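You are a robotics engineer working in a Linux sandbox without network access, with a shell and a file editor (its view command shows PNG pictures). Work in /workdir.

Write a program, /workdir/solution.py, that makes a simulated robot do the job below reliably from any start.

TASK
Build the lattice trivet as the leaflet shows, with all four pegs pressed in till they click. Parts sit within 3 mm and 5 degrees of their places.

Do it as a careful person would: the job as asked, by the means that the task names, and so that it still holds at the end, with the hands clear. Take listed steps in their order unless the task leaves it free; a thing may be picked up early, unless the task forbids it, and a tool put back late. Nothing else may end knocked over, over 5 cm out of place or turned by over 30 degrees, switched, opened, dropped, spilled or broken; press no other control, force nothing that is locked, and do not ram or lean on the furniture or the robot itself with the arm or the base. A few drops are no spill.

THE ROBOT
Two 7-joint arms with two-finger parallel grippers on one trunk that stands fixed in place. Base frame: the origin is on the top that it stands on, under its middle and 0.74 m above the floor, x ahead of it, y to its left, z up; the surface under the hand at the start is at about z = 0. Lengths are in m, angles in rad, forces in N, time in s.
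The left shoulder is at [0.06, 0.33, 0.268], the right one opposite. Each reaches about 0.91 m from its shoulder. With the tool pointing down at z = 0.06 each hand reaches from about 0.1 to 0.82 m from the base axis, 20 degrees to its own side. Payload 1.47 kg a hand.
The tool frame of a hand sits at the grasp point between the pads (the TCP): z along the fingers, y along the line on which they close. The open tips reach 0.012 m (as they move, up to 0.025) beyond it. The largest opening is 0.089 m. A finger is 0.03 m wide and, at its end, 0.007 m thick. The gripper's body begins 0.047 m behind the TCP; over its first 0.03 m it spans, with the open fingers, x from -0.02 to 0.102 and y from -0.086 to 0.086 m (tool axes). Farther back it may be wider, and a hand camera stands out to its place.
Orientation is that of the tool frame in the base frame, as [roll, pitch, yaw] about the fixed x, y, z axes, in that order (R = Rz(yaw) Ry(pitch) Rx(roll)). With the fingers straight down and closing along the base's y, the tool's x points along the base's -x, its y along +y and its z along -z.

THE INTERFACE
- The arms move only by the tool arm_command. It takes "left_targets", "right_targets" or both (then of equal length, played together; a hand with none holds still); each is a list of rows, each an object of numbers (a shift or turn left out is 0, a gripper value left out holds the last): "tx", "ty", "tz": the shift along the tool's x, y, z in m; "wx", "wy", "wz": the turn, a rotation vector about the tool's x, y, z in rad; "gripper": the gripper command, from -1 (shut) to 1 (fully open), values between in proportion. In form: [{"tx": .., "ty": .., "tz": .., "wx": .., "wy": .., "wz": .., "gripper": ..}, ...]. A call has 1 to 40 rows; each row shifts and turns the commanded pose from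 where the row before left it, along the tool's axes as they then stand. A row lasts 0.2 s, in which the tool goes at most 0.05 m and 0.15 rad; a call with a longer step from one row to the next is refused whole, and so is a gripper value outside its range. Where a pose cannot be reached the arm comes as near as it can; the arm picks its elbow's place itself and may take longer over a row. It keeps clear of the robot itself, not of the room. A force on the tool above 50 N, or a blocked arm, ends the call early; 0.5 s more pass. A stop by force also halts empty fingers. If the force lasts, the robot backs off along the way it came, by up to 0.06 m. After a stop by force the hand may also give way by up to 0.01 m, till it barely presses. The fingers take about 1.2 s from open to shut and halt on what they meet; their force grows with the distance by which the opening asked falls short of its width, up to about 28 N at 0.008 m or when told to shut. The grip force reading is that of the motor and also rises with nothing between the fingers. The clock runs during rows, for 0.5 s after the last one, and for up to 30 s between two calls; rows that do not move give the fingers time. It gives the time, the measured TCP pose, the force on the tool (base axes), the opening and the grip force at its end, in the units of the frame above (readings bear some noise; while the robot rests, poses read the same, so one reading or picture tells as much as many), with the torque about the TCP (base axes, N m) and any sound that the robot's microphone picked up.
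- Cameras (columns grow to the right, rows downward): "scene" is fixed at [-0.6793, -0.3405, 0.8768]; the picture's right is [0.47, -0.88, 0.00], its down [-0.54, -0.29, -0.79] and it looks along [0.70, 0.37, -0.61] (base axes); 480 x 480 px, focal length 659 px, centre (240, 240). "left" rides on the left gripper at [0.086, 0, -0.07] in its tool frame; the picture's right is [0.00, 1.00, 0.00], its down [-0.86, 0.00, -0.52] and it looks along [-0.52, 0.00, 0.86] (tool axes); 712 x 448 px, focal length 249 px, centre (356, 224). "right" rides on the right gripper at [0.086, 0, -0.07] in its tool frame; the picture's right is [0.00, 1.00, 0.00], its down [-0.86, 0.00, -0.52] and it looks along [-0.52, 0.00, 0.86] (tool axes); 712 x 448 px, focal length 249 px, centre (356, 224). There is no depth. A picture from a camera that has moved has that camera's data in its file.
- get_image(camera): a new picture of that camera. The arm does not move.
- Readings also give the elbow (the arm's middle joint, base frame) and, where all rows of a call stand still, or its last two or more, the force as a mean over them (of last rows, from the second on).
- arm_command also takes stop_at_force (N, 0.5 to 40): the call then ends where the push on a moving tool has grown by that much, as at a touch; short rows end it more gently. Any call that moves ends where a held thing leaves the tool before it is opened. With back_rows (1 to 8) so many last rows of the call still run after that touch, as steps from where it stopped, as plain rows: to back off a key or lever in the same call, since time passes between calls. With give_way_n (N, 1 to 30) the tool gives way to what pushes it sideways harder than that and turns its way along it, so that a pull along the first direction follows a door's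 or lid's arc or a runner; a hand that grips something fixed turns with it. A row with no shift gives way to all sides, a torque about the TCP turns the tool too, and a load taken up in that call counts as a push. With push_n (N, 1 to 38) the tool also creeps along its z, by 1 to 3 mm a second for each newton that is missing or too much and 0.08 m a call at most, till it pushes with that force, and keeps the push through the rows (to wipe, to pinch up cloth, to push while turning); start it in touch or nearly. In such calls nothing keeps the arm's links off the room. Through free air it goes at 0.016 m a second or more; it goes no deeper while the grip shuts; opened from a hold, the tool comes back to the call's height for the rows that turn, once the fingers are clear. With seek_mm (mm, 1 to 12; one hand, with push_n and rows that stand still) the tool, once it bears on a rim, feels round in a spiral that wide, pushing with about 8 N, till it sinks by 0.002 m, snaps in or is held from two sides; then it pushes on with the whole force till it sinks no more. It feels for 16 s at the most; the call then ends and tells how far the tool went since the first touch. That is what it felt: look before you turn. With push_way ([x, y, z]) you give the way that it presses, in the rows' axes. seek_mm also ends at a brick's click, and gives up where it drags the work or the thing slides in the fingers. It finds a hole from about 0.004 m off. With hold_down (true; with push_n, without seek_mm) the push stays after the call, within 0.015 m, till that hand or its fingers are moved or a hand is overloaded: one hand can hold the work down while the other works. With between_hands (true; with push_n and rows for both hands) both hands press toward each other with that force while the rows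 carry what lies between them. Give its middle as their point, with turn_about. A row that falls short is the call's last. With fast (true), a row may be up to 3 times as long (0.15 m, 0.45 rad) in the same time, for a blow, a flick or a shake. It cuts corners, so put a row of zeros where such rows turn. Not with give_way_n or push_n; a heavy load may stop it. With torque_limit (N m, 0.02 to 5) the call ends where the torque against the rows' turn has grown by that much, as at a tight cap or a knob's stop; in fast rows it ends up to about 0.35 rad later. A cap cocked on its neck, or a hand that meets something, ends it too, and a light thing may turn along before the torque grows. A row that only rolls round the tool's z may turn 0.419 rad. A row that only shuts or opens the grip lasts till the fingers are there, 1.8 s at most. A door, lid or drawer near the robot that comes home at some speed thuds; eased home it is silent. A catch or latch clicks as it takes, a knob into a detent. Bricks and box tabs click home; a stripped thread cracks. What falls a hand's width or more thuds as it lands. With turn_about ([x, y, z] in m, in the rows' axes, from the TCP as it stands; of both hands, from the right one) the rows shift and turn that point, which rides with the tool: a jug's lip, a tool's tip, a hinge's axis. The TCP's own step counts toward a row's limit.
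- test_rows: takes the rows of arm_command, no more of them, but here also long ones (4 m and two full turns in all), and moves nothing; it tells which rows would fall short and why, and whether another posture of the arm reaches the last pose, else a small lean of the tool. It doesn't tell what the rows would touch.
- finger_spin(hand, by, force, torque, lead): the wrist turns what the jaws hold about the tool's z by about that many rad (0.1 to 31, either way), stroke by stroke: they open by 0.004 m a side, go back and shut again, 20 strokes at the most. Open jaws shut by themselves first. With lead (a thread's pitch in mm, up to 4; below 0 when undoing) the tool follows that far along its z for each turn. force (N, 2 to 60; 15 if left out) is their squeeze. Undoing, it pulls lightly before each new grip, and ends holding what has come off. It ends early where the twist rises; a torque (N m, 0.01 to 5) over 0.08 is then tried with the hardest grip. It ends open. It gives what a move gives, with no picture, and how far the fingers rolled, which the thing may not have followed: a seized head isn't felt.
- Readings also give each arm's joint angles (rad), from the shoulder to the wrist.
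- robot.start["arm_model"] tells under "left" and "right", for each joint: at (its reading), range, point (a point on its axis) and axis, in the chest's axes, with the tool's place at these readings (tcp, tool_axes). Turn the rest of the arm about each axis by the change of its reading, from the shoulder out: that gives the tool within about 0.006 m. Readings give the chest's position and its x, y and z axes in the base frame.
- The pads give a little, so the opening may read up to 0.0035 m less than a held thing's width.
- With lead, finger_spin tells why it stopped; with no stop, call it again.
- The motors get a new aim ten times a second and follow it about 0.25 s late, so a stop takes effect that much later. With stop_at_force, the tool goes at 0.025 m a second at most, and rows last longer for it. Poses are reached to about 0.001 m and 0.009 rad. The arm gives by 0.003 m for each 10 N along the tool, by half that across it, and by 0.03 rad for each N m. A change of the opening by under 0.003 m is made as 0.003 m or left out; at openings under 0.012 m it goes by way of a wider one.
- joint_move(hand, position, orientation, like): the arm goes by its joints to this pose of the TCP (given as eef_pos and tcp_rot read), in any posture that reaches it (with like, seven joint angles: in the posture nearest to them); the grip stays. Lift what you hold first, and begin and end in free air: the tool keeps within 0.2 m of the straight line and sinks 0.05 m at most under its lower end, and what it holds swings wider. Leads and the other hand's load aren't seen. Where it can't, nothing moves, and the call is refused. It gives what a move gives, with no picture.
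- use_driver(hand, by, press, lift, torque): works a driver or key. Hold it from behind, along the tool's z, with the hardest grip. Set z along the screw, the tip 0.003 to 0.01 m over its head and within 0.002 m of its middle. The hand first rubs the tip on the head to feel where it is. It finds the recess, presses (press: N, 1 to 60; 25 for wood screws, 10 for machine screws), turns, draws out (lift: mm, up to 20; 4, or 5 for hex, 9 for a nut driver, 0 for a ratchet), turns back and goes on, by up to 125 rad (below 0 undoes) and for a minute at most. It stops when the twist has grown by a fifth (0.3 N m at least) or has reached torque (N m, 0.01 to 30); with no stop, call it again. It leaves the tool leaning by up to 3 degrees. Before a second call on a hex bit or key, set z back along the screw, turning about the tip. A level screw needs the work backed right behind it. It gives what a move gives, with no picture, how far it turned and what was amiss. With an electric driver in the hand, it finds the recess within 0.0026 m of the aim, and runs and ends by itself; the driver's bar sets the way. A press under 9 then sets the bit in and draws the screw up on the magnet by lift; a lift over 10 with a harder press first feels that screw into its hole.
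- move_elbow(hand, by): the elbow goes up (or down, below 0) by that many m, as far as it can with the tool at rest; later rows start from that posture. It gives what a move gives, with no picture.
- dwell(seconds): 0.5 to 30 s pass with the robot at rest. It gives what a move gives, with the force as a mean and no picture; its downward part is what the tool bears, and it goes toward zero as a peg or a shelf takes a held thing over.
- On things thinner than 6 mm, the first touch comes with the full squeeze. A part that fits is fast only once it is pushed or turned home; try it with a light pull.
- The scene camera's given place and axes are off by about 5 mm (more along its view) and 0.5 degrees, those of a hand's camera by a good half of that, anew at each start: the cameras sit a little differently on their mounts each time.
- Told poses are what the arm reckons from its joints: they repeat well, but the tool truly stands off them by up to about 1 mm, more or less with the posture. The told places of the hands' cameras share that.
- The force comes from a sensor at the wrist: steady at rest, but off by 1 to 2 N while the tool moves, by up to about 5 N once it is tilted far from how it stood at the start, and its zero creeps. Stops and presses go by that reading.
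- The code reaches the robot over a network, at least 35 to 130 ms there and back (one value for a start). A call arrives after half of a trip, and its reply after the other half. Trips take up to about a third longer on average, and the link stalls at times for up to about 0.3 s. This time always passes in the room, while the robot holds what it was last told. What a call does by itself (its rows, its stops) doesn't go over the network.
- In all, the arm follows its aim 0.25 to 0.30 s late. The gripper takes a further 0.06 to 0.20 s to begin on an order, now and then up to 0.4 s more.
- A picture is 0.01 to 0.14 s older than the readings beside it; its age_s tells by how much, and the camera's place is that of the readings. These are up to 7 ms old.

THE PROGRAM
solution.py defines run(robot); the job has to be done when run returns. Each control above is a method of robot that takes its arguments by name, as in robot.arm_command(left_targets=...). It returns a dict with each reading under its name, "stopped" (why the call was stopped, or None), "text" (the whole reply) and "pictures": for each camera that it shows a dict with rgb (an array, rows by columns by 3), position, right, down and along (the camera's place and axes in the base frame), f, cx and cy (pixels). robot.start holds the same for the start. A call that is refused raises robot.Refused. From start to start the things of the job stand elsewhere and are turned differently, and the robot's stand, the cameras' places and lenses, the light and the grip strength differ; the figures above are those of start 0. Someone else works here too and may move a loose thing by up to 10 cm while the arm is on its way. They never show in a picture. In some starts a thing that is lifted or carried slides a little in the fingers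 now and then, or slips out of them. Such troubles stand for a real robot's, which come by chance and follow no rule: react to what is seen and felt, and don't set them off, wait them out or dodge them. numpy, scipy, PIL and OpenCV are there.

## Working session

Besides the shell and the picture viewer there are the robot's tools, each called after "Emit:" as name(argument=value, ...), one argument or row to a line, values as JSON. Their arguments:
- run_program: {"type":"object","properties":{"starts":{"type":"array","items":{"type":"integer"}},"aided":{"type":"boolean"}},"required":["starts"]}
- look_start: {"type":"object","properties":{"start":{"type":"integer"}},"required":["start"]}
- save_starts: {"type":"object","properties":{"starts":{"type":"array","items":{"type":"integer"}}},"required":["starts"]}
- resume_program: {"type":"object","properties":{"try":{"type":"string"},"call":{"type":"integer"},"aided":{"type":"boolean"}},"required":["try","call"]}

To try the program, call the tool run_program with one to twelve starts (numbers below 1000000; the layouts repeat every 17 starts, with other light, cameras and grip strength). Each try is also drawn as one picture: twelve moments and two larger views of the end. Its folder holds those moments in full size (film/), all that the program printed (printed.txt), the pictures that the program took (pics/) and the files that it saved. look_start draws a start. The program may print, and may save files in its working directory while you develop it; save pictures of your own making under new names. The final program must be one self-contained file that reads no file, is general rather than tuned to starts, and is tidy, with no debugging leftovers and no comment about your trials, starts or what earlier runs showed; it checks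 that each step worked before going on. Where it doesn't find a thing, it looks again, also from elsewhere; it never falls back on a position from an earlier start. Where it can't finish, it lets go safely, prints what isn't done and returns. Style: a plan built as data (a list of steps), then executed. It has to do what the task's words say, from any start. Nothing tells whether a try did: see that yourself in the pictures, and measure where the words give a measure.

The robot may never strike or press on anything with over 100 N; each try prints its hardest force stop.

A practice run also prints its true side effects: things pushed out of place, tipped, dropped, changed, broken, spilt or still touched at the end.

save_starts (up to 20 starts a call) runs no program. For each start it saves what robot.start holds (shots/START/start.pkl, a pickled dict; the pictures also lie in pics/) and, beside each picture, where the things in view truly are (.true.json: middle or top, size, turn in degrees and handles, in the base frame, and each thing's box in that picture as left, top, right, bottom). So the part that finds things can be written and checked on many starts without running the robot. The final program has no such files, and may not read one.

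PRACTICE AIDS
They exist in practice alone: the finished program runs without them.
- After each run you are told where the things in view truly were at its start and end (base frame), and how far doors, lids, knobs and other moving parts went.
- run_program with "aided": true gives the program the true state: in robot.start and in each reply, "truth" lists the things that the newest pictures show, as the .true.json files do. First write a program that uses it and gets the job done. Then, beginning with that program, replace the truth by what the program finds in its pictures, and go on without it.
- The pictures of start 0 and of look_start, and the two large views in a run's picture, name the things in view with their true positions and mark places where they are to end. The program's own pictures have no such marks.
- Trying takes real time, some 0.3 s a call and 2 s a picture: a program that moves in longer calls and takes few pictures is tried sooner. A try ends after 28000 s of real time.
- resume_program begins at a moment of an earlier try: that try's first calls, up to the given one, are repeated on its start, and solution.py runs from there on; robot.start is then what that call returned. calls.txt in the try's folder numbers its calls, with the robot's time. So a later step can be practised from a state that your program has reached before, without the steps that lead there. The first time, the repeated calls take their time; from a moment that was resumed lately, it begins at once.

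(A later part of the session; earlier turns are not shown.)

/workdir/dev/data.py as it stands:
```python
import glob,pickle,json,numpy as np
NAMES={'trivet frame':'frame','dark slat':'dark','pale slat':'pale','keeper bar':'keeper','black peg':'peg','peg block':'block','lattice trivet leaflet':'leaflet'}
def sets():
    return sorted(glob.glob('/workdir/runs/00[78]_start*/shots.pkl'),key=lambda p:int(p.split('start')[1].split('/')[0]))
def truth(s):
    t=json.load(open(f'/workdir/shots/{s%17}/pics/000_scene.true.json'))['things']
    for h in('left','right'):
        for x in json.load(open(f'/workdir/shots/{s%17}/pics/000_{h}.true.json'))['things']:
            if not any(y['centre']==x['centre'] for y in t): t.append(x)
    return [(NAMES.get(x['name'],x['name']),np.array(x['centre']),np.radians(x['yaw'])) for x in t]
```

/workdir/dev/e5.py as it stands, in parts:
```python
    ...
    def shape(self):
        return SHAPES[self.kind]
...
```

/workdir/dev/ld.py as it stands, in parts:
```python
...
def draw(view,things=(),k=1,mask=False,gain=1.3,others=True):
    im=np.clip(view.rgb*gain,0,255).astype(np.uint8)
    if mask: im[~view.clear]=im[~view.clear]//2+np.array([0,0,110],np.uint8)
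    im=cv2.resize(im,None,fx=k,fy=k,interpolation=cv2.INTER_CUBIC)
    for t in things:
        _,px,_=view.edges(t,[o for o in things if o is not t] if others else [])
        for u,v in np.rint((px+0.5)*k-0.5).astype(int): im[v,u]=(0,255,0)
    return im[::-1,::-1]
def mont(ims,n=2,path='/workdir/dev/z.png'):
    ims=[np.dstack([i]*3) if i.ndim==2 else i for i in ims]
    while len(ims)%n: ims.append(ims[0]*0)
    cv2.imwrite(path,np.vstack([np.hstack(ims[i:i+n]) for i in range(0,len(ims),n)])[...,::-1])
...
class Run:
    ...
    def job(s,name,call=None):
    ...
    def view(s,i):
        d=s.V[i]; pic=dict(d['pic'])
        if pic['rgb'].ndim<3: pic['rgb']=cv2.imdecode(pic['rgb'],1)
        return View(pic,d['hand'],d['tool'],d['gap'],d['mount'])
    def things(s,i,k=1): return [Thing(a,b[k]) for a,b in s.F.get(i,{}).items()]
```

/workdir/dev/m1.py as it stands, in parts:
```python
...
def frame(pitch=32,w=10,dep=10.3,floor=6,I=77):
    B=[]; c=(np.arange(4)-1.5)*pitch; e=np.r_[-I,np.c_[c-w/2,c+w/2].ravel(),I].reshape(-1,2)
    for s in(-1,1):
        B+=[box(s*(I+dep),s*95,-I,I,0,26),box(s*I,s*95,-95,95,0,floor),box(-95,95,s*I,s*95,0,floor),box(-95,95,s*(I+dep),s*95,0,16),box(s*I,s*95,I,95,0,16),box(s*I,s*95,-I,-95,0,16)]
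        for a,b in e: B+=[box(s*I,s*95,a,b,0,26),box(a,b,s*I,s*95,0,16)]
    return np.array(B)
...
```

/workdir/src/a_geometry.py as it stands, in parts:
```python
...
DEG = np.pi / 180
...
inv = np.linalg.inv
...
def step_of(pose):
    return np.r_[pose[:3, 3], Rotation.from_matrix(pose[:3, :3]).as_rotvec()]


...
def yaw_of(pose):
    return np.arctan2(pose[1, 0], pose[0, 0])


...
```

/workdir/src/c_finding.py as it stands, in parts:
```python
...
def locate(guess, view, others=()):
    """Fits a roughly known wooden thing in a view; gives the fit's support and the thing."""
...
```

Emit:
run_program(
  starts=[51,52,53,54,55,56,57,58,59],
)

```text
start 51: the program ran to its end; ended at 871 s after 725 calls; force stops 0; side effects: none; picture: runs/047_start51/film.png
truly, at the start (base frame, m): trivet frame middle [0.303, 0.162, 0.013], turned -138.0 degrees; dark slat middle [0.516, 0.17, 0.01], turned -47.0 degrees; pale slat middle [0.271, -0.001, 0.01], turned -49.0 degrees; dark slat middle [0.486, 0.256, 0.01], turned -50.0 degrees; pale slat middle [0.138, 0.049, 0.01], turned -45.0 degrees; dark slat middle [0.518, 0.296, 0.01], turned -47.0 degrees; pale slat middle [0.244, -0.115, 0.01], turned -37.0 degrees; dark slat middle [0.503, 0.383, 0.01], turned -54.0 degrees; pale slat middle [0.18, -0.13, 0.01], turned -33.0 degrees; keeper bar middle [0.54, 0.444, 0.005], turned -44.0 degrees; keeper bar middle [0.081, -0.166, 0.005], turned -68.0 degrees; black peg middle [0.46, 0.095, 0.019], turned -142.0 degrees; black peg middle [0.421, 0.065, 0.019], turned -142.0 degrees; black peg middle [0.382, 0.034, 0.019], turned -142.0 degrees; black peg middle [0.342, 0.003, 0.019], turned -142.0 degrees; lattice trivet leaflet middle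 [0.553, -0.078, 0.133], turned -135.0 degrees
truly, at the end (base frame, m): trivet frame middle [0.306, 0.163, 0.013], turned -137.0 degrees; dark slat middle [0.339, 0.128, 0.016], turned -137.0 degrees; pale slat middle [0.271, 0.131, 0.016], turned -47.0 degrees; dark slat middle [0.317, 0.151, 0.016], turned 43.0 degrees; pale slat middle [0.318, 0.174, 0.016], turned -48.0 degrees; dark slat middle [0.295, 0.175, 0.016], turned 43.0 degrees; pale slat middle [0.294, 0.152, 0.016], turned -48.0 degrees; dark slat middle [0.274, 0.198, 0.016], turned 43.0 degrees; pale slat middle [0.341, 0.196, 0.016], turned -47.0 degrees; keeper bar middle [0.364, 0.1, 0.021], turned 43.0 degrees; keeper bar middle [0.248, 0.226, 0.021], turned -137.0 degrees; black peg middle [0.185, 0.168, 0.021], turned -93.0 degrees; black peg middle [0.311, 0.285, 0.021], turned -92.0 degrees; black peg middle [0.428, 0.158, 0.021], turned -92.0 degrees; black peg middle [0.301, 0.042, 0.021], turned -137.0 degrees; lattice trivet leaflet middle [0.553, -0.078, 0.133], turned -135.0 degrees
real 1545 views 87 MB 347 cpu 116

start 52: the program ran to its end; ended at 1080 s after 849 calls; force stops 0; side effects: none; picture: runs/047_start52/film.png
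truly, at the start (base frame, m): trivet frame middle [0.267, 0.173, 0.013], turned -147.0 degrees; dark slat middle [0.304, 0.328, 0.01], turned -47.0 degrees; pale slat middle [0.181, 0.056, 0.01], turned -42.0 degrees; dark slat middle [0.491, 0.228, 0.01], turned -60.0 degrees; pale slat middle [0.236, -0.053, 0.01], turned -47.0 degrees; dark slat middle [0.476, 0.334, 0.01], turned -45.0 degrees; pale slat middle [0.083, 0.083, 0.01], turned -34.0 degrees; dark slat middle [0.484, 0.395, 0.01], turned -39.0 degrees; pale slat middle [0.168, -0.095, 0.01], turned -49.0 degrees; keeper bar middle [0.528, 0.45, 0.005], turned -44.0 degrees; keeper bar middle [0.098, -0.144, 0.005], turned -68.0 degrees; black peg middle [0.461, 0.123, 0.019], turned -141.0 degrees; black peg middle [0.421, 0.092, 0.019], turned -141.0 degrees; black peg middle [0.382, 0.06, 0.019], turned -141.0 degrees; black peg middle [0.343, 0.029, 0.019], turned -141.0 degrees; lattice trivet leaflet middle [0.551, -0.005, 0.133], turned -132.0 degrees
truly, at the end (base frame, m): trivet frame middle [0.289, 0.156, 0.013], turned -141.0 degrees; dark slat middle [0.259, 0.194, 0.016], turned -141.0 degrees; pale slat middle [0.326, 0.186, 0.016], turned -52.0 degrees; dark slat middle [0.278, 0.169, 0.016], turned -141.0 degrees; pale slat middle [0.301, 0.166, 0.016], turned -52.0 degrees; dark slat middle [0.298, 0.144, 0.016], turned 39.0 degrees; pale slat middle [0.251, 0.127, 0.016], turned -51.0 degrees; dark slat middle [0.318, 0.119, 0.016], turned 39.0 degrees; pale slat middle [0.276, 0.146, 0.016], turned -52.0 degrees; keeper bar middle [0.342, 0.089, 0.021], turned 39.0 degrees; keeper bar middle [0.235, 0.224, 0.021], turned -141.0 degrees; black peg middle [0.275, 0.035,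 0.021], turned 172.0 degrees; black peg middle [0.168, 0.17, 0.021], turned -98.0 degrees; black peg middle [0.302, 0.277, 0.021], turned -98.0 degrees; black peg middle [0.409, 0.143, 0.021], turned -143.0 degrees; lattice trivet leaflet middle [0.551, -0.005, 0.133], turned -132.0 degrees
make room for the slats: the frame is not where it was
real 1788 views 102 MB 334 cpu 146

start 53: the program ran to its end; ended at 907 s after 787 calls; force stops 0; side effects: none; picture: runs/047_start53/film.png
truly, at the start (base frame, m): trivet frame middle [0.262, 0.12, 0.013], turned -121.0 degrees; dark slat middle [0.442, 0.159, 0.01], turned -56.0 degrees; pale slat middle [0.171, -0.013, 0.01], turned -40.0 degrees; dark slat middle [0.364, 0.31, 0.01], turned -46.0 degrees; pale slat middle [0.14, -0.052, 0.01], turned -49.0 degrees; dark slat middle [0.497, 0.235, 0.01], turned -46.0 degrees; pale slat middle [0.12, -0.096, 0.01], turned -42.0 degrees; dark slat middle [0.415, 0.377, 0.01], turned -50.0 degrees; pale slat middle [0.087, -0.134, 0.01], turned -56.0 degrees; keeper bar middle [0.613, 0.285, 0.005], turned -68.0 degrees; keeper bar middle [-0.01, -0.129, 0.005], turned -57.0 degrees; black peg middle [0.39, -0.033, 0.019], turned -140.0 degrees; black peg middle [0.351, -0.065, 0.019], turned -140.0 degrees; black peg middle [0.313, -0.096, 0.019], turned -140.0 degrees; black peg middle [0.274, -0.128, 0.019], turned -140.0 degrees; lattice trivet leaflet middle [0.529, -0.131, 0.133], turned -133.0 degrees
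truly, at the end (base frame, m): trivet frame middle [0.285, 0.111, 0.013], turned -129.0 degrees; dark slat middle [0.323, 0.081, 0.016], turned -129.0 degrees; pale slat middle [0.256, 0.074, 0.016], turned -39.0 degrees; dark slat middle [0.298, 0.101, 0.016], turned -129.0 degrees; pale slat middle [0.276, 0.098, 0.016], turned -39.0 degrees; dark slat middle [0.273, 0.121, 0.016], turned -129.0 degrees; pale slat middle [0.296, 0.123, 0.016], turned -39.0 degrees; dark slat middle [0.248, 0.141, 0.016], turned 51.0 degrees; pale slat middle [0.316, 0.148, 0.016], turned -39.0 degrees; keeper bar middle [0.352, 0.057, 0.021], turned -129.0 degrees; keeper bar middle [0.218, 0.165, 0.021], turned 51.0 degrees; black peg middle [0.299, -0.01, 0.021], turned -129.0 degrees; black peg middle [0.165, 0.098, 0.021], turned -85.0 degrees; black peg middle [0.272, 0.232, 0.021], turned -129.0 degrees; black peg middle [0.406, 0.124, 0.021], turned -129.0 degrees; lattice trivet leaflet middle [0.529, -0.131, 0.133], turned -133.0 degrees
real 1468 views 92 MB 351 cpu 120

start 54: the program ran to its end; ended at 914 s after 786 calls; force stops 0; side effects: none; picture: runs/047_start54/film.png
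truly, at the start (base frame, m): trivet frame middle [0.257, 0.103, 0.013], turned -146.0 degrees; dark slat middle [0.406, 0.184, 0.01], turned -31.0 degrees; pale slat middle [0.196, -0.041, 0.01], turned -46.0 degrees; dark slat middle [0.418, 0.261, 0.01], turned -41.0 degrees; pale slat middle [0.159, -0.078, 0.01], turned -45.0 degrees; dark slat middle [0.475, 0.265, 0.01], turned -48.0 degrees; pale slat middle [0.146, -0.12, 0.01], turned -47.0 degrees; dark slat middle [0.521, 0.282, 0.01], turned -42.0 degrees; pale slat middle [0.094, -0.115, 0.01], turned -45.0 degrees; keeper bar middle [0.544, 0.358, 0.005], turned -26.0 degrees; keeper bar middle [0.042, -0.154, 0.005], turned -65.0 degrees; black peg middle [0.473, 0.028, 0.019], turned -144.0 degrees; black peg middle [0.433, -0.001, 0.019], turned -144.0 degrees; black peg middle [0.392, -0.031, 0.019], turned -144.0 degrees; black peg middle [0.352, -0.061, 0.019], turned -144.0 degrees; lattice trivet leaflet middle [0.56, -0.083, 0.133], turned -136.0 degrees
truly, at the end (base frame, m): trivet frame middle [0.26, 0.101, 0.013], turned -146.0 degrees; dark slat middle [0.233, 0.141, 0.016], turned 34.0 degrees; pale slat middle [0.3, 0.128, 0.016], turned -56.0 degrees; dark slat middle [0.251, 0.114, 0.016], turned -146.0 degrees; pale slat middle [0.273, 0.11, 0.016], turned -56.0 degrees; dark slat middle [0.269, 0.088, 0.016], turned 34.0 degrees; pale slat middle [0.247, 0.092, 0.016], turned -56.0 degrees; dark slat middle [0.287, 0.061, 0.016], turned -146.0 degrees; pale slat middle [0.22, 0.074, 0.016], turned -56.0 degrees; keeper bar middle [0.213, 0.173, 0.021], turned -146.0 degrees; keeper bar middle [0.308, 0.029, 0.021], turned 34.0 degrees; black peg middle [0.236, -0.018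, 0.021], turned 123.0 degrees; black peg middle [0.379, 0.077, 0.021], turned 124.0 degrees; black peg middle [0.141, 0.125, 0.021], turned -102.0 degrees; black peg middle [0.284, 0.22, 0.021], turned -102.0 degrees; lattice trivet leaflet middle [0.56, -0.083, 0.133], turned -136.0 degrees
real 1563 views 90 MB 351 cpu 122

start 55: the program ran to its end; ended at 971 s after 810 calls; force stops 0; side effects: none; picture: runs/047_start55/film.png
truly, at the start (base frame, m): trivet frame middle [0.275, 0.1, 0.013], turned -118.0 degrees; dark slat middle [0.392, 0.219, 0.01], turned -51.0 degrees; pale slat middle [0.176, -0.009, 0.01], turned -43.0 degrees; dark slat middle [0.434, 0.25, 0.01], turned -47.0 degrees; pale slat middle [0.188, -0.088, 0.01], turned -36.0 degrees; dark slat middle [0.438, 0.298, 0.01], turned -52.0 degrees; pale slat middle [0.121, -0.094, 0.01], turned -40.0 degrees; dark slat middle [0.464, 0.335, 0.01], turned -49.0 degrees; pale slat middle [0.108, -0.13, 0.01], turned -45.0 degrees; keeper bar middle [0.589, 0.332, 0.005], turned -67.0 degrees; keeper bar middle [0.098, -0.218, 0.005], turned -68.0 degrees; black peg middle [0.493, 0.089, 0.019], turned -135.0 degrees; black peg middle [0.457, 0.054, 0.019], turned -135.0 degrees; black peg middle [0.421, 0.018, 0.019], turned -135.0 degrees; black peg middle [0.386, -0.017, 0.019], turned -135.0 degrees; lattice trivet leaflet middle [0.558, -0.06, 0.133], turned -133.0 degrees
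truly, at the end (base frame, m): trivet frame middle [0.278, 0.099, 0.013], turned -117.0 degrees; dark slat middle [0.321, 0.077, 0.016], turned -117.0 degrees; pale slat middle [0.256, 0.056, 0.016], turned -27.0 degrees; dark slat middle [0.292, 0.091, 0.016], turned -117.0 degrees; pale slat middle [0.271, 0.084, 0.016], turned -27.0 degrees; dark slat middle [0.264, 0.106, 0.016], turned -117.0 degrees; pale slat middle [0.286, 0.113, 0.016], turned -27.0 degrees; dark slat middle [0.235, 0.12, 0.016], turned -117.0 degrees; pale slat middle [0.3, 0.141, 0.016], turned -27.0 degrees; keeper bar middle [0.354, 0.059, 0.021], turned -117.0 degrees; keeper bar middle [0.201, 0.138, 0.021], turned 63.0 degrees; black peg middle [0.162, 0.062, 0.021], turned 108.0 degrees; black peg middle [0.241, 0.214, 0.021], turned -162.0 degrees; black peg middle [0.394, 0.136, 0.021], turned 153.0 degrees; black peg middle [0.315, -0.017, 0.021], turned -117.0 degrees
lay keeper 2: the left arm stopped (left hand): the held thing left the tool; the commanded pose is now the measured one
real 1522 views 104 MB 401 cpu 163

start 56: the program ran to its end; ended at 1140 s after 893 calls; force stops 0; side effects: none; picture: runs/047_start56/film.png
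truly, at the start (base frame, m): trivet frame middle [0.314, 0.167, 0.013], turned -125.0 degrees; dark slat middle [0.438, 0.237, 0.01], turned -45.0 degrees; pale slat middle [0.206, 0.035, 0.01], turned -44.0 degrees; dark slat middle [0.412, 0.321, 0.01], turned -49.0 degrees; pale slat middle [0.198, -0.038, 0.01], turned -50.0 degrees; dark slat middle [0.463, 0.338, 0.01], turned -52.0 degrees; pale slat middle [0.202, -0.111, 0.01], turned -44.0 degrees; dark slat middle [0.523, 0.335, 0.01], turned -49.0 degrees; pale slat middle [0.129, -0.08, 0.01], turned -45.0 degrees; keeper bar middle [0.547, 0.398, 0.005], turned -50.0 degrees; keeper bar middle [0.098, -0.153, 0.005], turned -21.0 degrees; black peg middle [0.475, 0.051, 0.019], turned -146.0 degrees; black peg middle [0.434, 0.023, 0.019], turned -146.0 degrees; black peg middle [0.393, -0.006, 0.019], turned -146.0 degrees; black peg middle [0.352, -0.034, 0.019], turned -146.0 degrees; lattice trivet leaflet middle [0.551, -0.083, 0.133], turned -136.0 degrees
truly, at the end (base frame, m): trivet frame middle [0.318, 0.164, 0.013], turned -124.0 degrees; dark slat middle [0.357, 0.138, 0.016], turned -124.0 degrees; pale slat middle [0.291, 0.125, 0.016], turned -34.0 degrees; dark slat middle [0.331, 0.156, 0.016], turned 56.0 degrees; pale slat middle [0.309, 0.151, 0.016], turned -34.0 degrees; dark slat middle [0.304, 0.173, 0.016], turned 56.0 degrees; pale slat middle [0.326, 0.178, 0.016], turned -34.0 degrees; dark slat middle [0.278, 0.191, 0.016], turned -124.0 degrees; pale slat middle [0.344, 0.205, 0.016], turned -34.0 degrees; keeper bar middle [0.39, 0.117, 0.021], turned 56.0 degrees; keeper bar middle [0.246, 0.212, 0.021], turned 56.0 degrees; black peg middle [0.294, 0.284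, 0.021], turned -169.0 degrees; black peg middle [0.342, 0.045, 0.021], turned -124.0 degrees; black peg middle [0.199, 0.141, 0.021], turned -141.0 degrees; black peg middle [0.437, 0.188, 0.021], turned -124.0 degrees; lattice trivet leaflet middle [0.551, -0.083, 0.133], turned -136.0 degrees
lay dark slat 4: the part has slipped out
lay dark slat 4: the left arm stopped in row 1 (left hand): the held thing left the tool; the commanded pose is now the measured one
lay keeper 2: the part is not where it was
real 1815 views 125 MB 404 cpu 195

start 57: the program ran to its end; ended at 990 s after 826 calls; force stops 0; side effects: none; picture: runs/047_start57/film.png
truly, at the start (base frame, m): trivet frame middle [0.257, 0.116, 0.013], turned -143.0 degrees; dark slat middle [0.405, 0.176, 0.01], turned -59.0 degrees; pale slat middle [0.162, 0.025, 0.01], turned -48.0 degrees; dark slat middle [0.441, 0.229, 0.01], turned -43.0 degrees; pale slat middle [0.114, -0.013, 0.01], turned -47.0 degrees; dark slat middle [0.533, 0.185, 0.01], turned -42.0 degrees; pale slat middle [0.132, -0.096, 0.01], turned -51.0 degrees; dark slat middle [0.501, 0.28, 0.01], turned -39.0 degrees; pale slat middle [0.093, -0.112, 0.01], turned -49.0 degrees; keeper bar middle [0.503, 0.351, 0.005], turned -52.0 degrees; keeper bar middle [0.08, -0.199, 0.005], turned -67.0 degrees; black peg middle [0.429, 0.011, 0.019], turned -142.0 degrees; black peg middle [0.389, -0.02, 0.019], turned -142.0 degrees; black peg middle [0.35, -0.051, 0.019], turned -142.0 degrees; black peg middle [0.311, -0.081, 0.019], turned -142.0 degrees; lattice trivet leaflet middle [0.496, -0.157, 0.133], turned -138.0 degrees
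truly, at the end (base frame, m): trivet frame middle [0.261, 0.116, 0.013], turned -143.0 degrees; dark slat middle [0.29, 0.077, 0.016], turned -143.0 degrees; pale slat middle [0.222, 0.087, 0.016], turned -53.0 degrees; dark slat middle [0.27, 0.103, 0.016], turned -143.0 degrees; pale slat middle [0.299, 0.144, 0.016], turned -53.0 degrees; dark slat middle [0.251, 0.129, 0.016], turned 37.0 degrees; pale slat middle [0.248, 0.106, 0.016], turned -53.0 degrees; dark slat middle [0.232, 0.154, 0.016], turned -143.0 degrees; pale slat middle [0.274, 0.126, 0.016], turned -53.0 degrees; keeper bar middle [0.313, 0.047, 0.021], turned 37.0 degrees; keeper bar middle [0.21, 0.185, 0.021], turned -143.0 degrees; black peg middle [0.14, 0.133, 0.021], turned -98.0 degrees; black peg middle [0.243, -0.005, 0.021], turned -98.0 degrees; black peg middle [0.381, 0.099, 0.021], turned -143.0 degrees; black peg middle [0.278, 0.236, 0.021], turned -142.0 degrees; lattice trivet leaflet middle [0.496, -0.157, 0.133], turned -138.0 degrees
lay keeper 2: the fingers met something beside the part
real 1716 views 106 MB 405 cpu 166

start 58: the program ran to its end; ended at 869 s after 735 calls; force stops 0; side effects: none; picture: runs/047_start58/film.png
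truly, at the start (base frame, m): trivet frame middle [0.32, 0.134, 0.013], turned -141.0 degrees; dark slat middle [0.42, 0.25, 0.01], turned -40.0 degrees; pale slat middle [0.147, 0.072, 0.01], turned -42.0 degrees; dark slat middle [0.455, 0.269, 0.01], turned -46.0 degrees; pale slat middle [0.208, -0.05, 0.01], turned -50.0 degrees; dark slat middle [0.474, 0.311, 0.01], turned -48.0 degrees; pale slat middle [0.15, -0.048, 0.01], turned -45.0 degrees; dark slat middle [0.606, 0.278, 0.01], turned -42.0 degrees; pale slat middle [0.138, -0.109, 0.01], turned -47.0 degrees; keeper bar middle [0.508, 0.462, 0.005], turned -74.0 degrees; keeper bar middle [0.073, -0.156, 0.005], turned -17.0 degrees; black peg middle [0.445, 0.017, 0.019], turned -147.0 degrees; black peg middle [0.403, -0.01, 0.019], turned -147.0 degrees; black peg middle [0.362, -0.038, 0.019], turned -147.0 degrees; black peg middle [0.32, -0.066, 0.019], turned -147.0 degrees; lattice trivet leaflet middle [0.501, -0.144, 0.133], turned -130.0 degrees
truly, at the end (base frame, m): trivet frame middle [0.324, 0.134, 0.013], turned -141.0 degrees; dark slat middle [0.294, 0.171, 0.016], turned -141.0 degrees; pale slat middle [0.337, 0.144, 0.016], turned -51.0 degrees; dark slat middle [0.314, 0.146, 0.016], turned -141.0 degrees; pale slat middle [0.362, 0.164, 0.016], turned -51.0 degrees; dark slat middle [0.335, 0.122, 0.016], turned 39.0 degrees; pale slat middle [0.312, 0.124, 0.016], turned -51.0 degrees; dark slat middle [0.355, 0.097, 0.016], turned 39.0 degrees; pale slat middle [0.287, 0.104, 0.016], turned -51.0 degrees; keeper bar middle [0.27, 0.201, 0.021], turned -141.0 degrees; keeper bar middle [0.379, 0.068, 0.021], turned -141.0 degrees; black peg middle [0.445, 0.122,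 0.021], turned -140.0 degrees; black peg middle [0.336, 0.255, 0.021], turned -96.0 degrees; lattice trivet leaflet middle [0.501, -0.144, 0.133], turned -130.0 degrees; peg block middle [0.382, -0.024, 0.009], turned -147.0 degrees
real 1467 views 87 MB 348 cpu 114

start 59: the program ran to its end; ended at 859 s after 765 calls; force stops 0; side effects: none; picture: runs/047_start59/film.png
truly, at the start (base frame, m): trivet frame middle [0.27, 0.091, 0.013], turned -122.0 degrees; dark slat middle [0.331, 0.252, 0.01], turned -32.0 degrees; pale slat middle [0.175, -0.018, 0.01], turned -46.0 degrees; dark slat middle [0.405, 0.274, 0.01], turned -48.0 degrees; pale slat middle [0.148, -0.049, 0.01], turned -45.0 degrees; dark slat middle [0.495, 0.253, 0.01], turned -44.0 degrees; pale slat middle [0.115, -0.09, 0.01], turned -44.0 degrees; dark slat middle [0.537, 0.261, 0.01], turned -42.0 degrees; pale slat middle [0.101, -0.161, 0.01], turned -39.0 degrees; keeper bar middle [0.636, 0.249, 0.005], turned -32.0 degrees; keeper bar middle [0.064, -0.218, 0.005], turned -47.0 degrees; black peg middle [0.406, -0.021, 0.019], turned -132.0 degrees; black peg middle [0.372, -0.058, 0.019], turned -132.0 degrees; black peg middle [0.339, -0.095, 0.019], turned -132.0 degrees; black peg middle [0.305, -0.132, 0.019], turned -132.0 degrees; lattice trivet leaflet middle [0.521, -0.15, 0.133], turned -135.0 degrees
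truly, at the end (base frame, m): trivet frame middle [0.275, 0.088, 0.013], turned -122.0 degrees; dark slat middle [0.315, 0.062, 0.016], turned -122.0 degrees; pale slat middle [0.249, 0.047, 0.016], turned -32.0 degrees; dark slat middle [0.288, 0.08, 0.016], turned -122.0 degrees; pale slat middle [0.266, 0.074, 0.016], turned -32.0 degrees; dark slat middle [0.261, 0.097, 0.016], turned -122.0 degrees; pale slat middle [0.283, 0.102, 0.016], turned -32.0 degrees; dark slat middle [0.234, 0.113, 0.016], turned -122.0 degrees; pale slat middle [0.3, 0.129, 0.016], turned -32.0 degrees; keeper bar middle [0.348, 0.043, 0.021], turned -122.0 degrees; keeper bar middle [0.201, 0.133, 0.021], turned -122.0 degrees; black peg middle [0.303, -0.031, 0.021], turned -121.0 degrees; black peg middle [0.247, 0.206, 0.021], turned 104.0 degrees; black peg middle [0.393, 0.116, 0.021], turned -121.0 degrees; lattice trivet leaflet middle [0.521, -0.15, 0.133], turned -135.0 degrees; peg block middle [0.355, -0.077, 0.009], turned -132.0 degrees
real 1464 views 90 MB 350 cpu 118
```

```bash
cd /workdir; cat dev/lg.sh; for s in 58 59; do grep -h "in place press\|snap" runs/047_start$s/log.txt | cut -c1-130 | tail -8; done; echo; grep -B12 -A3 TROUBLE runs/047_start52/log.txt | grep -v jump | cut -c1-150; echo;  grep -B8 -A1 TROUBLE runs/047_start57/log.txt | grep -v jump | cut -c1-150; echo; grep -B6 -A1 TROUBLE runs/047_start56/log.txt | grep -v "jump\|stray" | cut -c1-150
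```

```text
#!/bin/sh
# usage: lg.sh RUNGLOB [pattern]
d=$(ls -d /workdir/runs/$1 /workdir/runs/$1* 2>/dev/null | head -1)
grep -E "${2:-.}" $d/log.txt | grep -vE "${3:-jump|plan}" | cut -c1-${4:-170}
[81|664]    ! arm_command  {'heard': 'snap'}
[82|687]    ! arm_command  {'heard': 'snap'}
[83|704]    ! arm_command  {'heard': 'snap'}
[84|721]    ! arm_command  {'heard': 'snap'}
[87|734] in place press in peg 1 0.6251 [ 2.21 -0.04  4.49  0.01  0.02 -0.  ]
[87|734] in place press in peg 2 0.98 [-2.21  0.38  2.99 -0.03 -0.    0.  ]
[87|734] in place press in peg 3 0.8438 [ 0.17 -2.1   3.99  0.01 -0.   -0.  ]
[87|734] in place press in peg 4 0.9615 [ 0.08 -0.27 -0.01  0.01  0.   -0.  ]
[84|695]    ! arm_command  {'heard': 'snap'}
[85|715]    ! arm_command  {'heard': 'snap'}
[86|733]    ! arm_command  {'heard': 'snap'}
[87|752]    ! arm_command  {'heard': 'snap'}
[90|764] in place press in peg 1 0.9796 [ 2.19  1.03  2.49 -0.    0.01  0.  ]
[90|764] in place press in peg 2 0.9012 [-0.01  1.12  2.49 -0.02 -0.   -0.  ]
[90|764] in place press in peg 3 0.82 [ 1.53 -1.1   1.98  0.    0.02 -0.  ]
[90|764] in place press in peg 4 0.6923 [-2.03  0.1   4.49  0.   -0.02  0.  ]

[11|49] frame 0.9185 [-0.28  0.57  0.08 -3.18  0.98 -1.13]
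[11|54] touch right 0.000941 [-0.1  0.2 -0.2] [  85.43    0.02  -75.91 -418.95 -430.06 1527.32]
[11|56] STEP find the parts
[14|65] found True {} []
[14|65] STEP clear up0
[14|65] STEP make room for the slats
[14|65] room [0.08] [  2.46  22.22   0.1   -0.13  -0.64 139.62] 0
[15|72] TROUBLE the frame is not where it was
[15|72] STEP recover0

[62|486] plan [(3.6, 'r', 0, 0, False), (3.6, 'r', 0, 0, False), (4.6, 'r', -32, 0, False), (4.6, 'r', -32, 0, False)]
[63|497] see keeper 0.94 [ 2.68  1.12  0.16  0.11 -2.47  5.61] 0.1648
[63|502] met [ 0.56  0.55 -5.38 -0.4  -2.    5.01] [-0.3 -0.4  0.4]
[63|502] TROUBLE the fingers met something beside the part
[63|502] STEP recover0

[29|199] STEP lay dark slat 4
[29|199] plan [(4.7, 'l', 0, 0, False), (4.7, 'l', 0, 0, False), (5.5, 'l', -32, 0, False), (5.6, 'l', -32, 0, False)]
[30|207] see dark 0.9025 [ 0.57 -0.52  0.74 -0.12 -3.16 -0.17] -0.5957
[30|212] grip 8.7 [ 0.13  0.15  0.37 -0.59  2.    0.05]
[31|215] TROUBLE the part has slipped out
[31|215] STEP recover0
[31|216]    ! arm_command stopped in row 1 (left hand): the held thing left the tool; the commanded pose is now the measured one 
[31|216] TROUBLE the left arm stopped in row 1 (left hand): the held thing left the tool; the commanded pose is now the measured one
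[31|216] STEP recover1
--
[78|542] STEP lay keeper 2
[78|542] plan [(8.0, 'l', 0, 0, True), (8.0, 'l', 0, 0, True), (8.9, 'l', -32, 0, True), (9.1, 'l', -62, 0, True)]
[79|550] see keeper 0.03268 [-16.01  14.39   0.04   0.08  -0.01  17.63] 0.02093
[79|550] TROUBLE the part is not where it was
[79|550] STEP recover2
```

```bash
cd /workdir; python - <<'E'
import cv2,numpy as np
im=cv2.imread('runs/047_start58/film.png'); print(im.shape)
h=im.shape[0]
cv2.imwrite('dev/z.png',cv2.resize(im[h//2:],None,fx=.6,fy=.6,interpolation=cv2.INTER_AREA))
E
```

```text
(1000, 1280, 3)
```

View /workdir/dev/z.png

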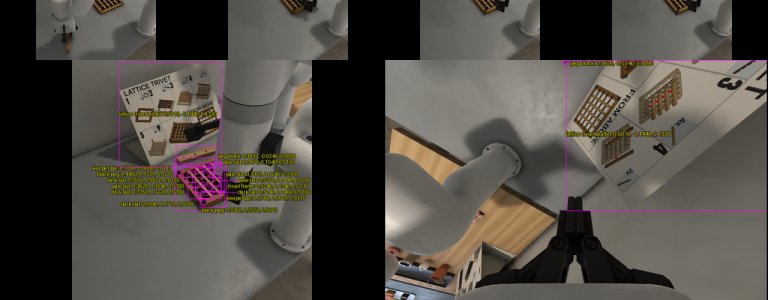

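```bash
cd /workdir; grep -A40 TROUBLE runs/047_start57/log.txt | grep -v "jump\|in place\|stray" | cut -c1-150 | head -14; grep -B1 snap runs/047_start58/log.txt | cut -c1-100 | head -3;  grep -A1 snap runs/047_start5[89]/log.txt | grep press| cut -c1-100; grep -A40 TROUBLE runs/047_start52/log.txt | grep -v "jump\|in place\|stray" | cut -c1-150 | head -14; cd dev; cat > x14.py <<'E'
from ld import *
R=Run('047_start52'); job=R.job('recover0'); v=R.view(14)
s,f=locate(job.frame,v,[]); print(s, step_of(inv(job.frame.pose)@f.pose)*1e3)
R2=Run('047_start57'); v2=R2.view(62)
mont([draw(v,[job.frame],0.7),draw(v2,R2.things(62),0.7)]) if 0 else None
mont([cv2.resize(draw(v,[job.frame]),None,fx=.8,fy=.8,interpolation=cv2.INTER_AREA),cv2.resize(draw(v2,R2.things(62)),None,fx=.8,fy=.8,interpolation=cv2.INTER_AREA)])
E
python x14.py
```

```text
[63|502] TROUBLE the fingers met something beside the part
[63|502] STEP recover0
[69|525] refind 0.8755 [-1.97  1.05 -1.54 -0.48  6.56  7.24]
[72|534] refind 0.795 [ 2.1  -0.99  1.27 -3.42 -3.3  -6.52]
[75|543] hunt keeper 0.9685 0 [194.63  -1.36   4.41] 1.861 
[81|663] press 13 5.62 [-0.8 -0.9 12.1]
[81|664]    ! arm_command  {'heard': 'snap'}
--
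runs/047_start58/log.txt-[81|664] press 17 1.62 [ 0.9  1.5 10.7]
runs/047_start58/log.txt-[82|687] press 17 -0.3643 [-1.3 -3.  16.7]
runs/047_start58/log.txt-[83|704] press 21 -0.3883 [-2.  -1.9 21. ]
runs/047_start58/log.txt-[84|721] press 17 -0.3971 [-2.8 -2.9 17.5]
runs/047_start59/log.txt-[84|695] press 17 -0.9184 [-1.4 -0.6 16.2]
runs/047_start59/log.txt-[85|715] press 29 0.2059 [-2.  -1.7 28.7]
runs/047_start59/log.txt-[86|733] press 17 -0.3879 [-0.1 -3.2 16.9]
runs/047_start59/log.txt-[87|752] press 21 -0.6925 [-1.5 -2.7 20.8]
[15|72] TROUBLE the frame is not where it was
[15|72] STEP recover0
[21|94] refind 0.9381 [  8.83 -60.88  -0.21   4.12   2.6   91.39]
[24|103] refind 0.8653 [ 3.83  0.03  0.38  0.34 -4.73 16.28]
[24|103] found True {} []
[24|103] STEP clear up1
[24|103] STEP make room for the slats
[24|103] room [0.19] [-8.8 84.4 -0.   0.   0.  -0. ] 0
[25|109] frame 0.8429 [-0.66 -0.13  0.47 -1.3  -2.13  1.92]
[25|114] grip 17.8 [ 0.41  0.12 -0.18  1.6   2.   -2.55]
[26|124] frame 0.9192 [ 1.14 -0.18  0.5  -0.9  -0.38  5.72]
[26|124] STEP lay dark slat 1
[26|124] plan [(3.2, 'r', 0, 0, False), (3.2, 'r', 0, 0, False), (3.8, 'r', 0, 0, False), (3.9, 'r', 0, 0, False)]
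[27|135] see dark 0.8404 [  1.85   0.69   1.43   0.15  -0.62 -16.12] 0.3876
0.33371559633027525 [  6.78 -14.62   0.9   -0.1   -5.84  94.01]
```

View /workdir/dev/z.png

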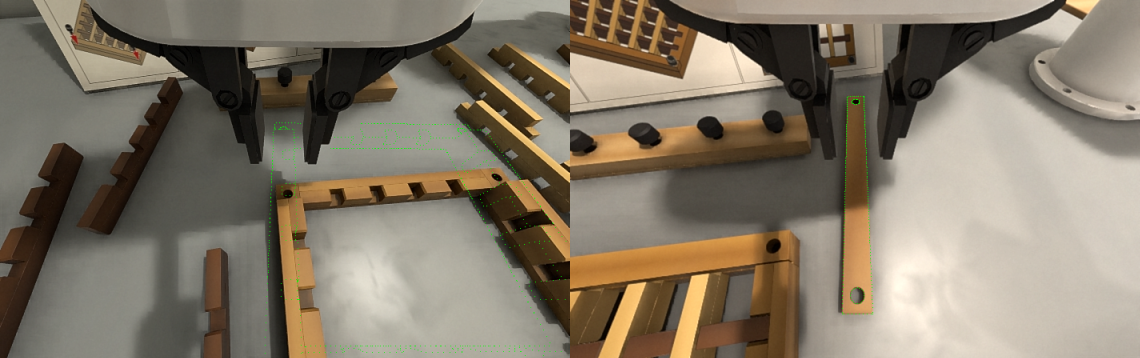

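```bash
cd /workdir; grep -B22 TROUBLE runs/047_start57/log.txt | cut -c1-150; grep -A60 TROUBLE runs/047_start57/log.txt | grep -v "jump\|in place\|stray" | cut -c1-150 | sed -n 6,16p; cd dev; python - <<'E'
from ld import *
R=Run('047_start57')
for i in (61,62): print([(t.kind,t.middle*1e3,yaw_of(t.pose)/DEG) for t in R.things(i)], R.V[i]['gap'], R.V[i]['tool'][:3,3])
E
sed -n 495,503p ../runs/047_start57/calls.txt
```

```text
[59|456] cannot left
[59|458] jump left [0.31 0.05 0.13] [ 0.71 -0.15  0.13  2.51  0.03  0.78  1.47] 0.04313
[59|459] jump left [ 0.16 -0.14  0.13] [ 0.39  0.29  1.03  2.12 -0.33  0.89  0.45] 0.03146
[59|460] jump left [ 0.06 -0.14  0.07] [ 0.64  0.42  0.97  2.2  -0.51  0.76  0.79] 0.01264
[60|464] see keeper 0.9545 [ 1.19  1.74 -0.03  0.08  2.36 -8.05] -0.1444
[60|469] grip 17 [0.41 0.07 0.01 1.59 0.   2.73]
[61|474] SLID (0.51, 111)
[61|474] held (0.95, 122) [   4.68    0.07   -9.46   -0.85 -116.41    1.49] 17 
[61|476] jump left [ 0.16 -0.14  0.27] [ 0.56  0.03  0.82  1.88 -0.02  1.25  0.23] 0.03277
[61|477] jump left [ 0.13 -0.1   0.14] [ 1.27 -0.06  0.16  2.42 -0.05  0.68  0.41] 0.09268
[61|478] jump left [ 0.2  -0.03  0.08] [ 1.21 -0.07 -0.01  2.65 -0.04  0.45  0.19] 0.1472
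[62|481] SLID (0.59, 122)
[62|481] held (0.99, 125) [ -0.07   0.4   -4.6   -0.19 -87.14  -5.77] 17 
[62|484] put away [-0.03 -0.03 -0.78 -2.38  7.25 -2.9 ] [ 0.7 -0.1  0. ]
[62|486] plan [(3.6, 'r', 0, 0, False), (3.6, 'r', 0, 0, False), (4.6, 'r', -32, 0, False), (4.6, 'r', -32, 0, False)]
[62|487] jump left [ 0.3  -0.02  0.14] [ 0.9  -0.12  0.08  2.53  0.05  0.54 -0.11] 0.0314
[62|488] jump left [0.43 0.24 0.25] [ 0.2  -0.41  0.03  2.39  0.02  1.06 -0.66] 0.009271
[62|489] jump left [0.29 0.46 0.36] [-0.49 -0.7  -0.02  2.26 -0.01  1.58 -1.2 ] 0.009067
[62|492] jump right [ 0.23 -0.08  0.12] [ 0.95 -0.42  0.02  2.77  0.01  0.79 -1.13] 0.01999
[62|493] jump right [ 0.23 -0.08  0.07] [ 0.95 -0.27  0.03  2.83  0.01  0.58 -1.13] 0.01859
[63|497] see keeper 0.94 [ 2.68  1.12  0.16  0.11 -2.47  5.61] 0.1648
[63|502] met [ 0.56  0.55 -5.38 -0.4  -2.    5.01] [-0.3 -0.4  0.4]
[63|502] TROUBLE the fingers met something beside the part
[78|552] hunt keeper 0.9687 0 [194.34  -1.5    4.91] 0.5117 
[78|552] found True {} []
[78|552] STEP clear up1
[78|552] STEP lay keeper 2
[78|552] plan [(3.3, 'r', 0, 0, False), (3.4, 'r', 0, 0, False), (4.1, 'r', -32, 0, False), (4.1, 'r', 32, 0, False)]
[79|563] see keeper 0.956 [ 0.29 -0.36  0.68  0.16 -2.24  9.49] -0.04778
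[('keeper', array([229.84, -80.65,  45.44]), np.float64(119.79882667758238))] 0.017 [ 0.2  -0.03  0.08]
[('keeper', array([232.3 , -81.75,   5.16]), np.float64(-59.67831653339347))] 0.0248 [ 0.23 -0.08  0.07]
495 559.1 s arm_command
496 560.1 s dwell
497 560.2 s get_image
498 561.1 s arm_command
499 561.9 s arm_command
500 562.9 s dwell
501 564.2 s arm_command
502 565.3 s arm_command
503 566.5 s arm_command
```

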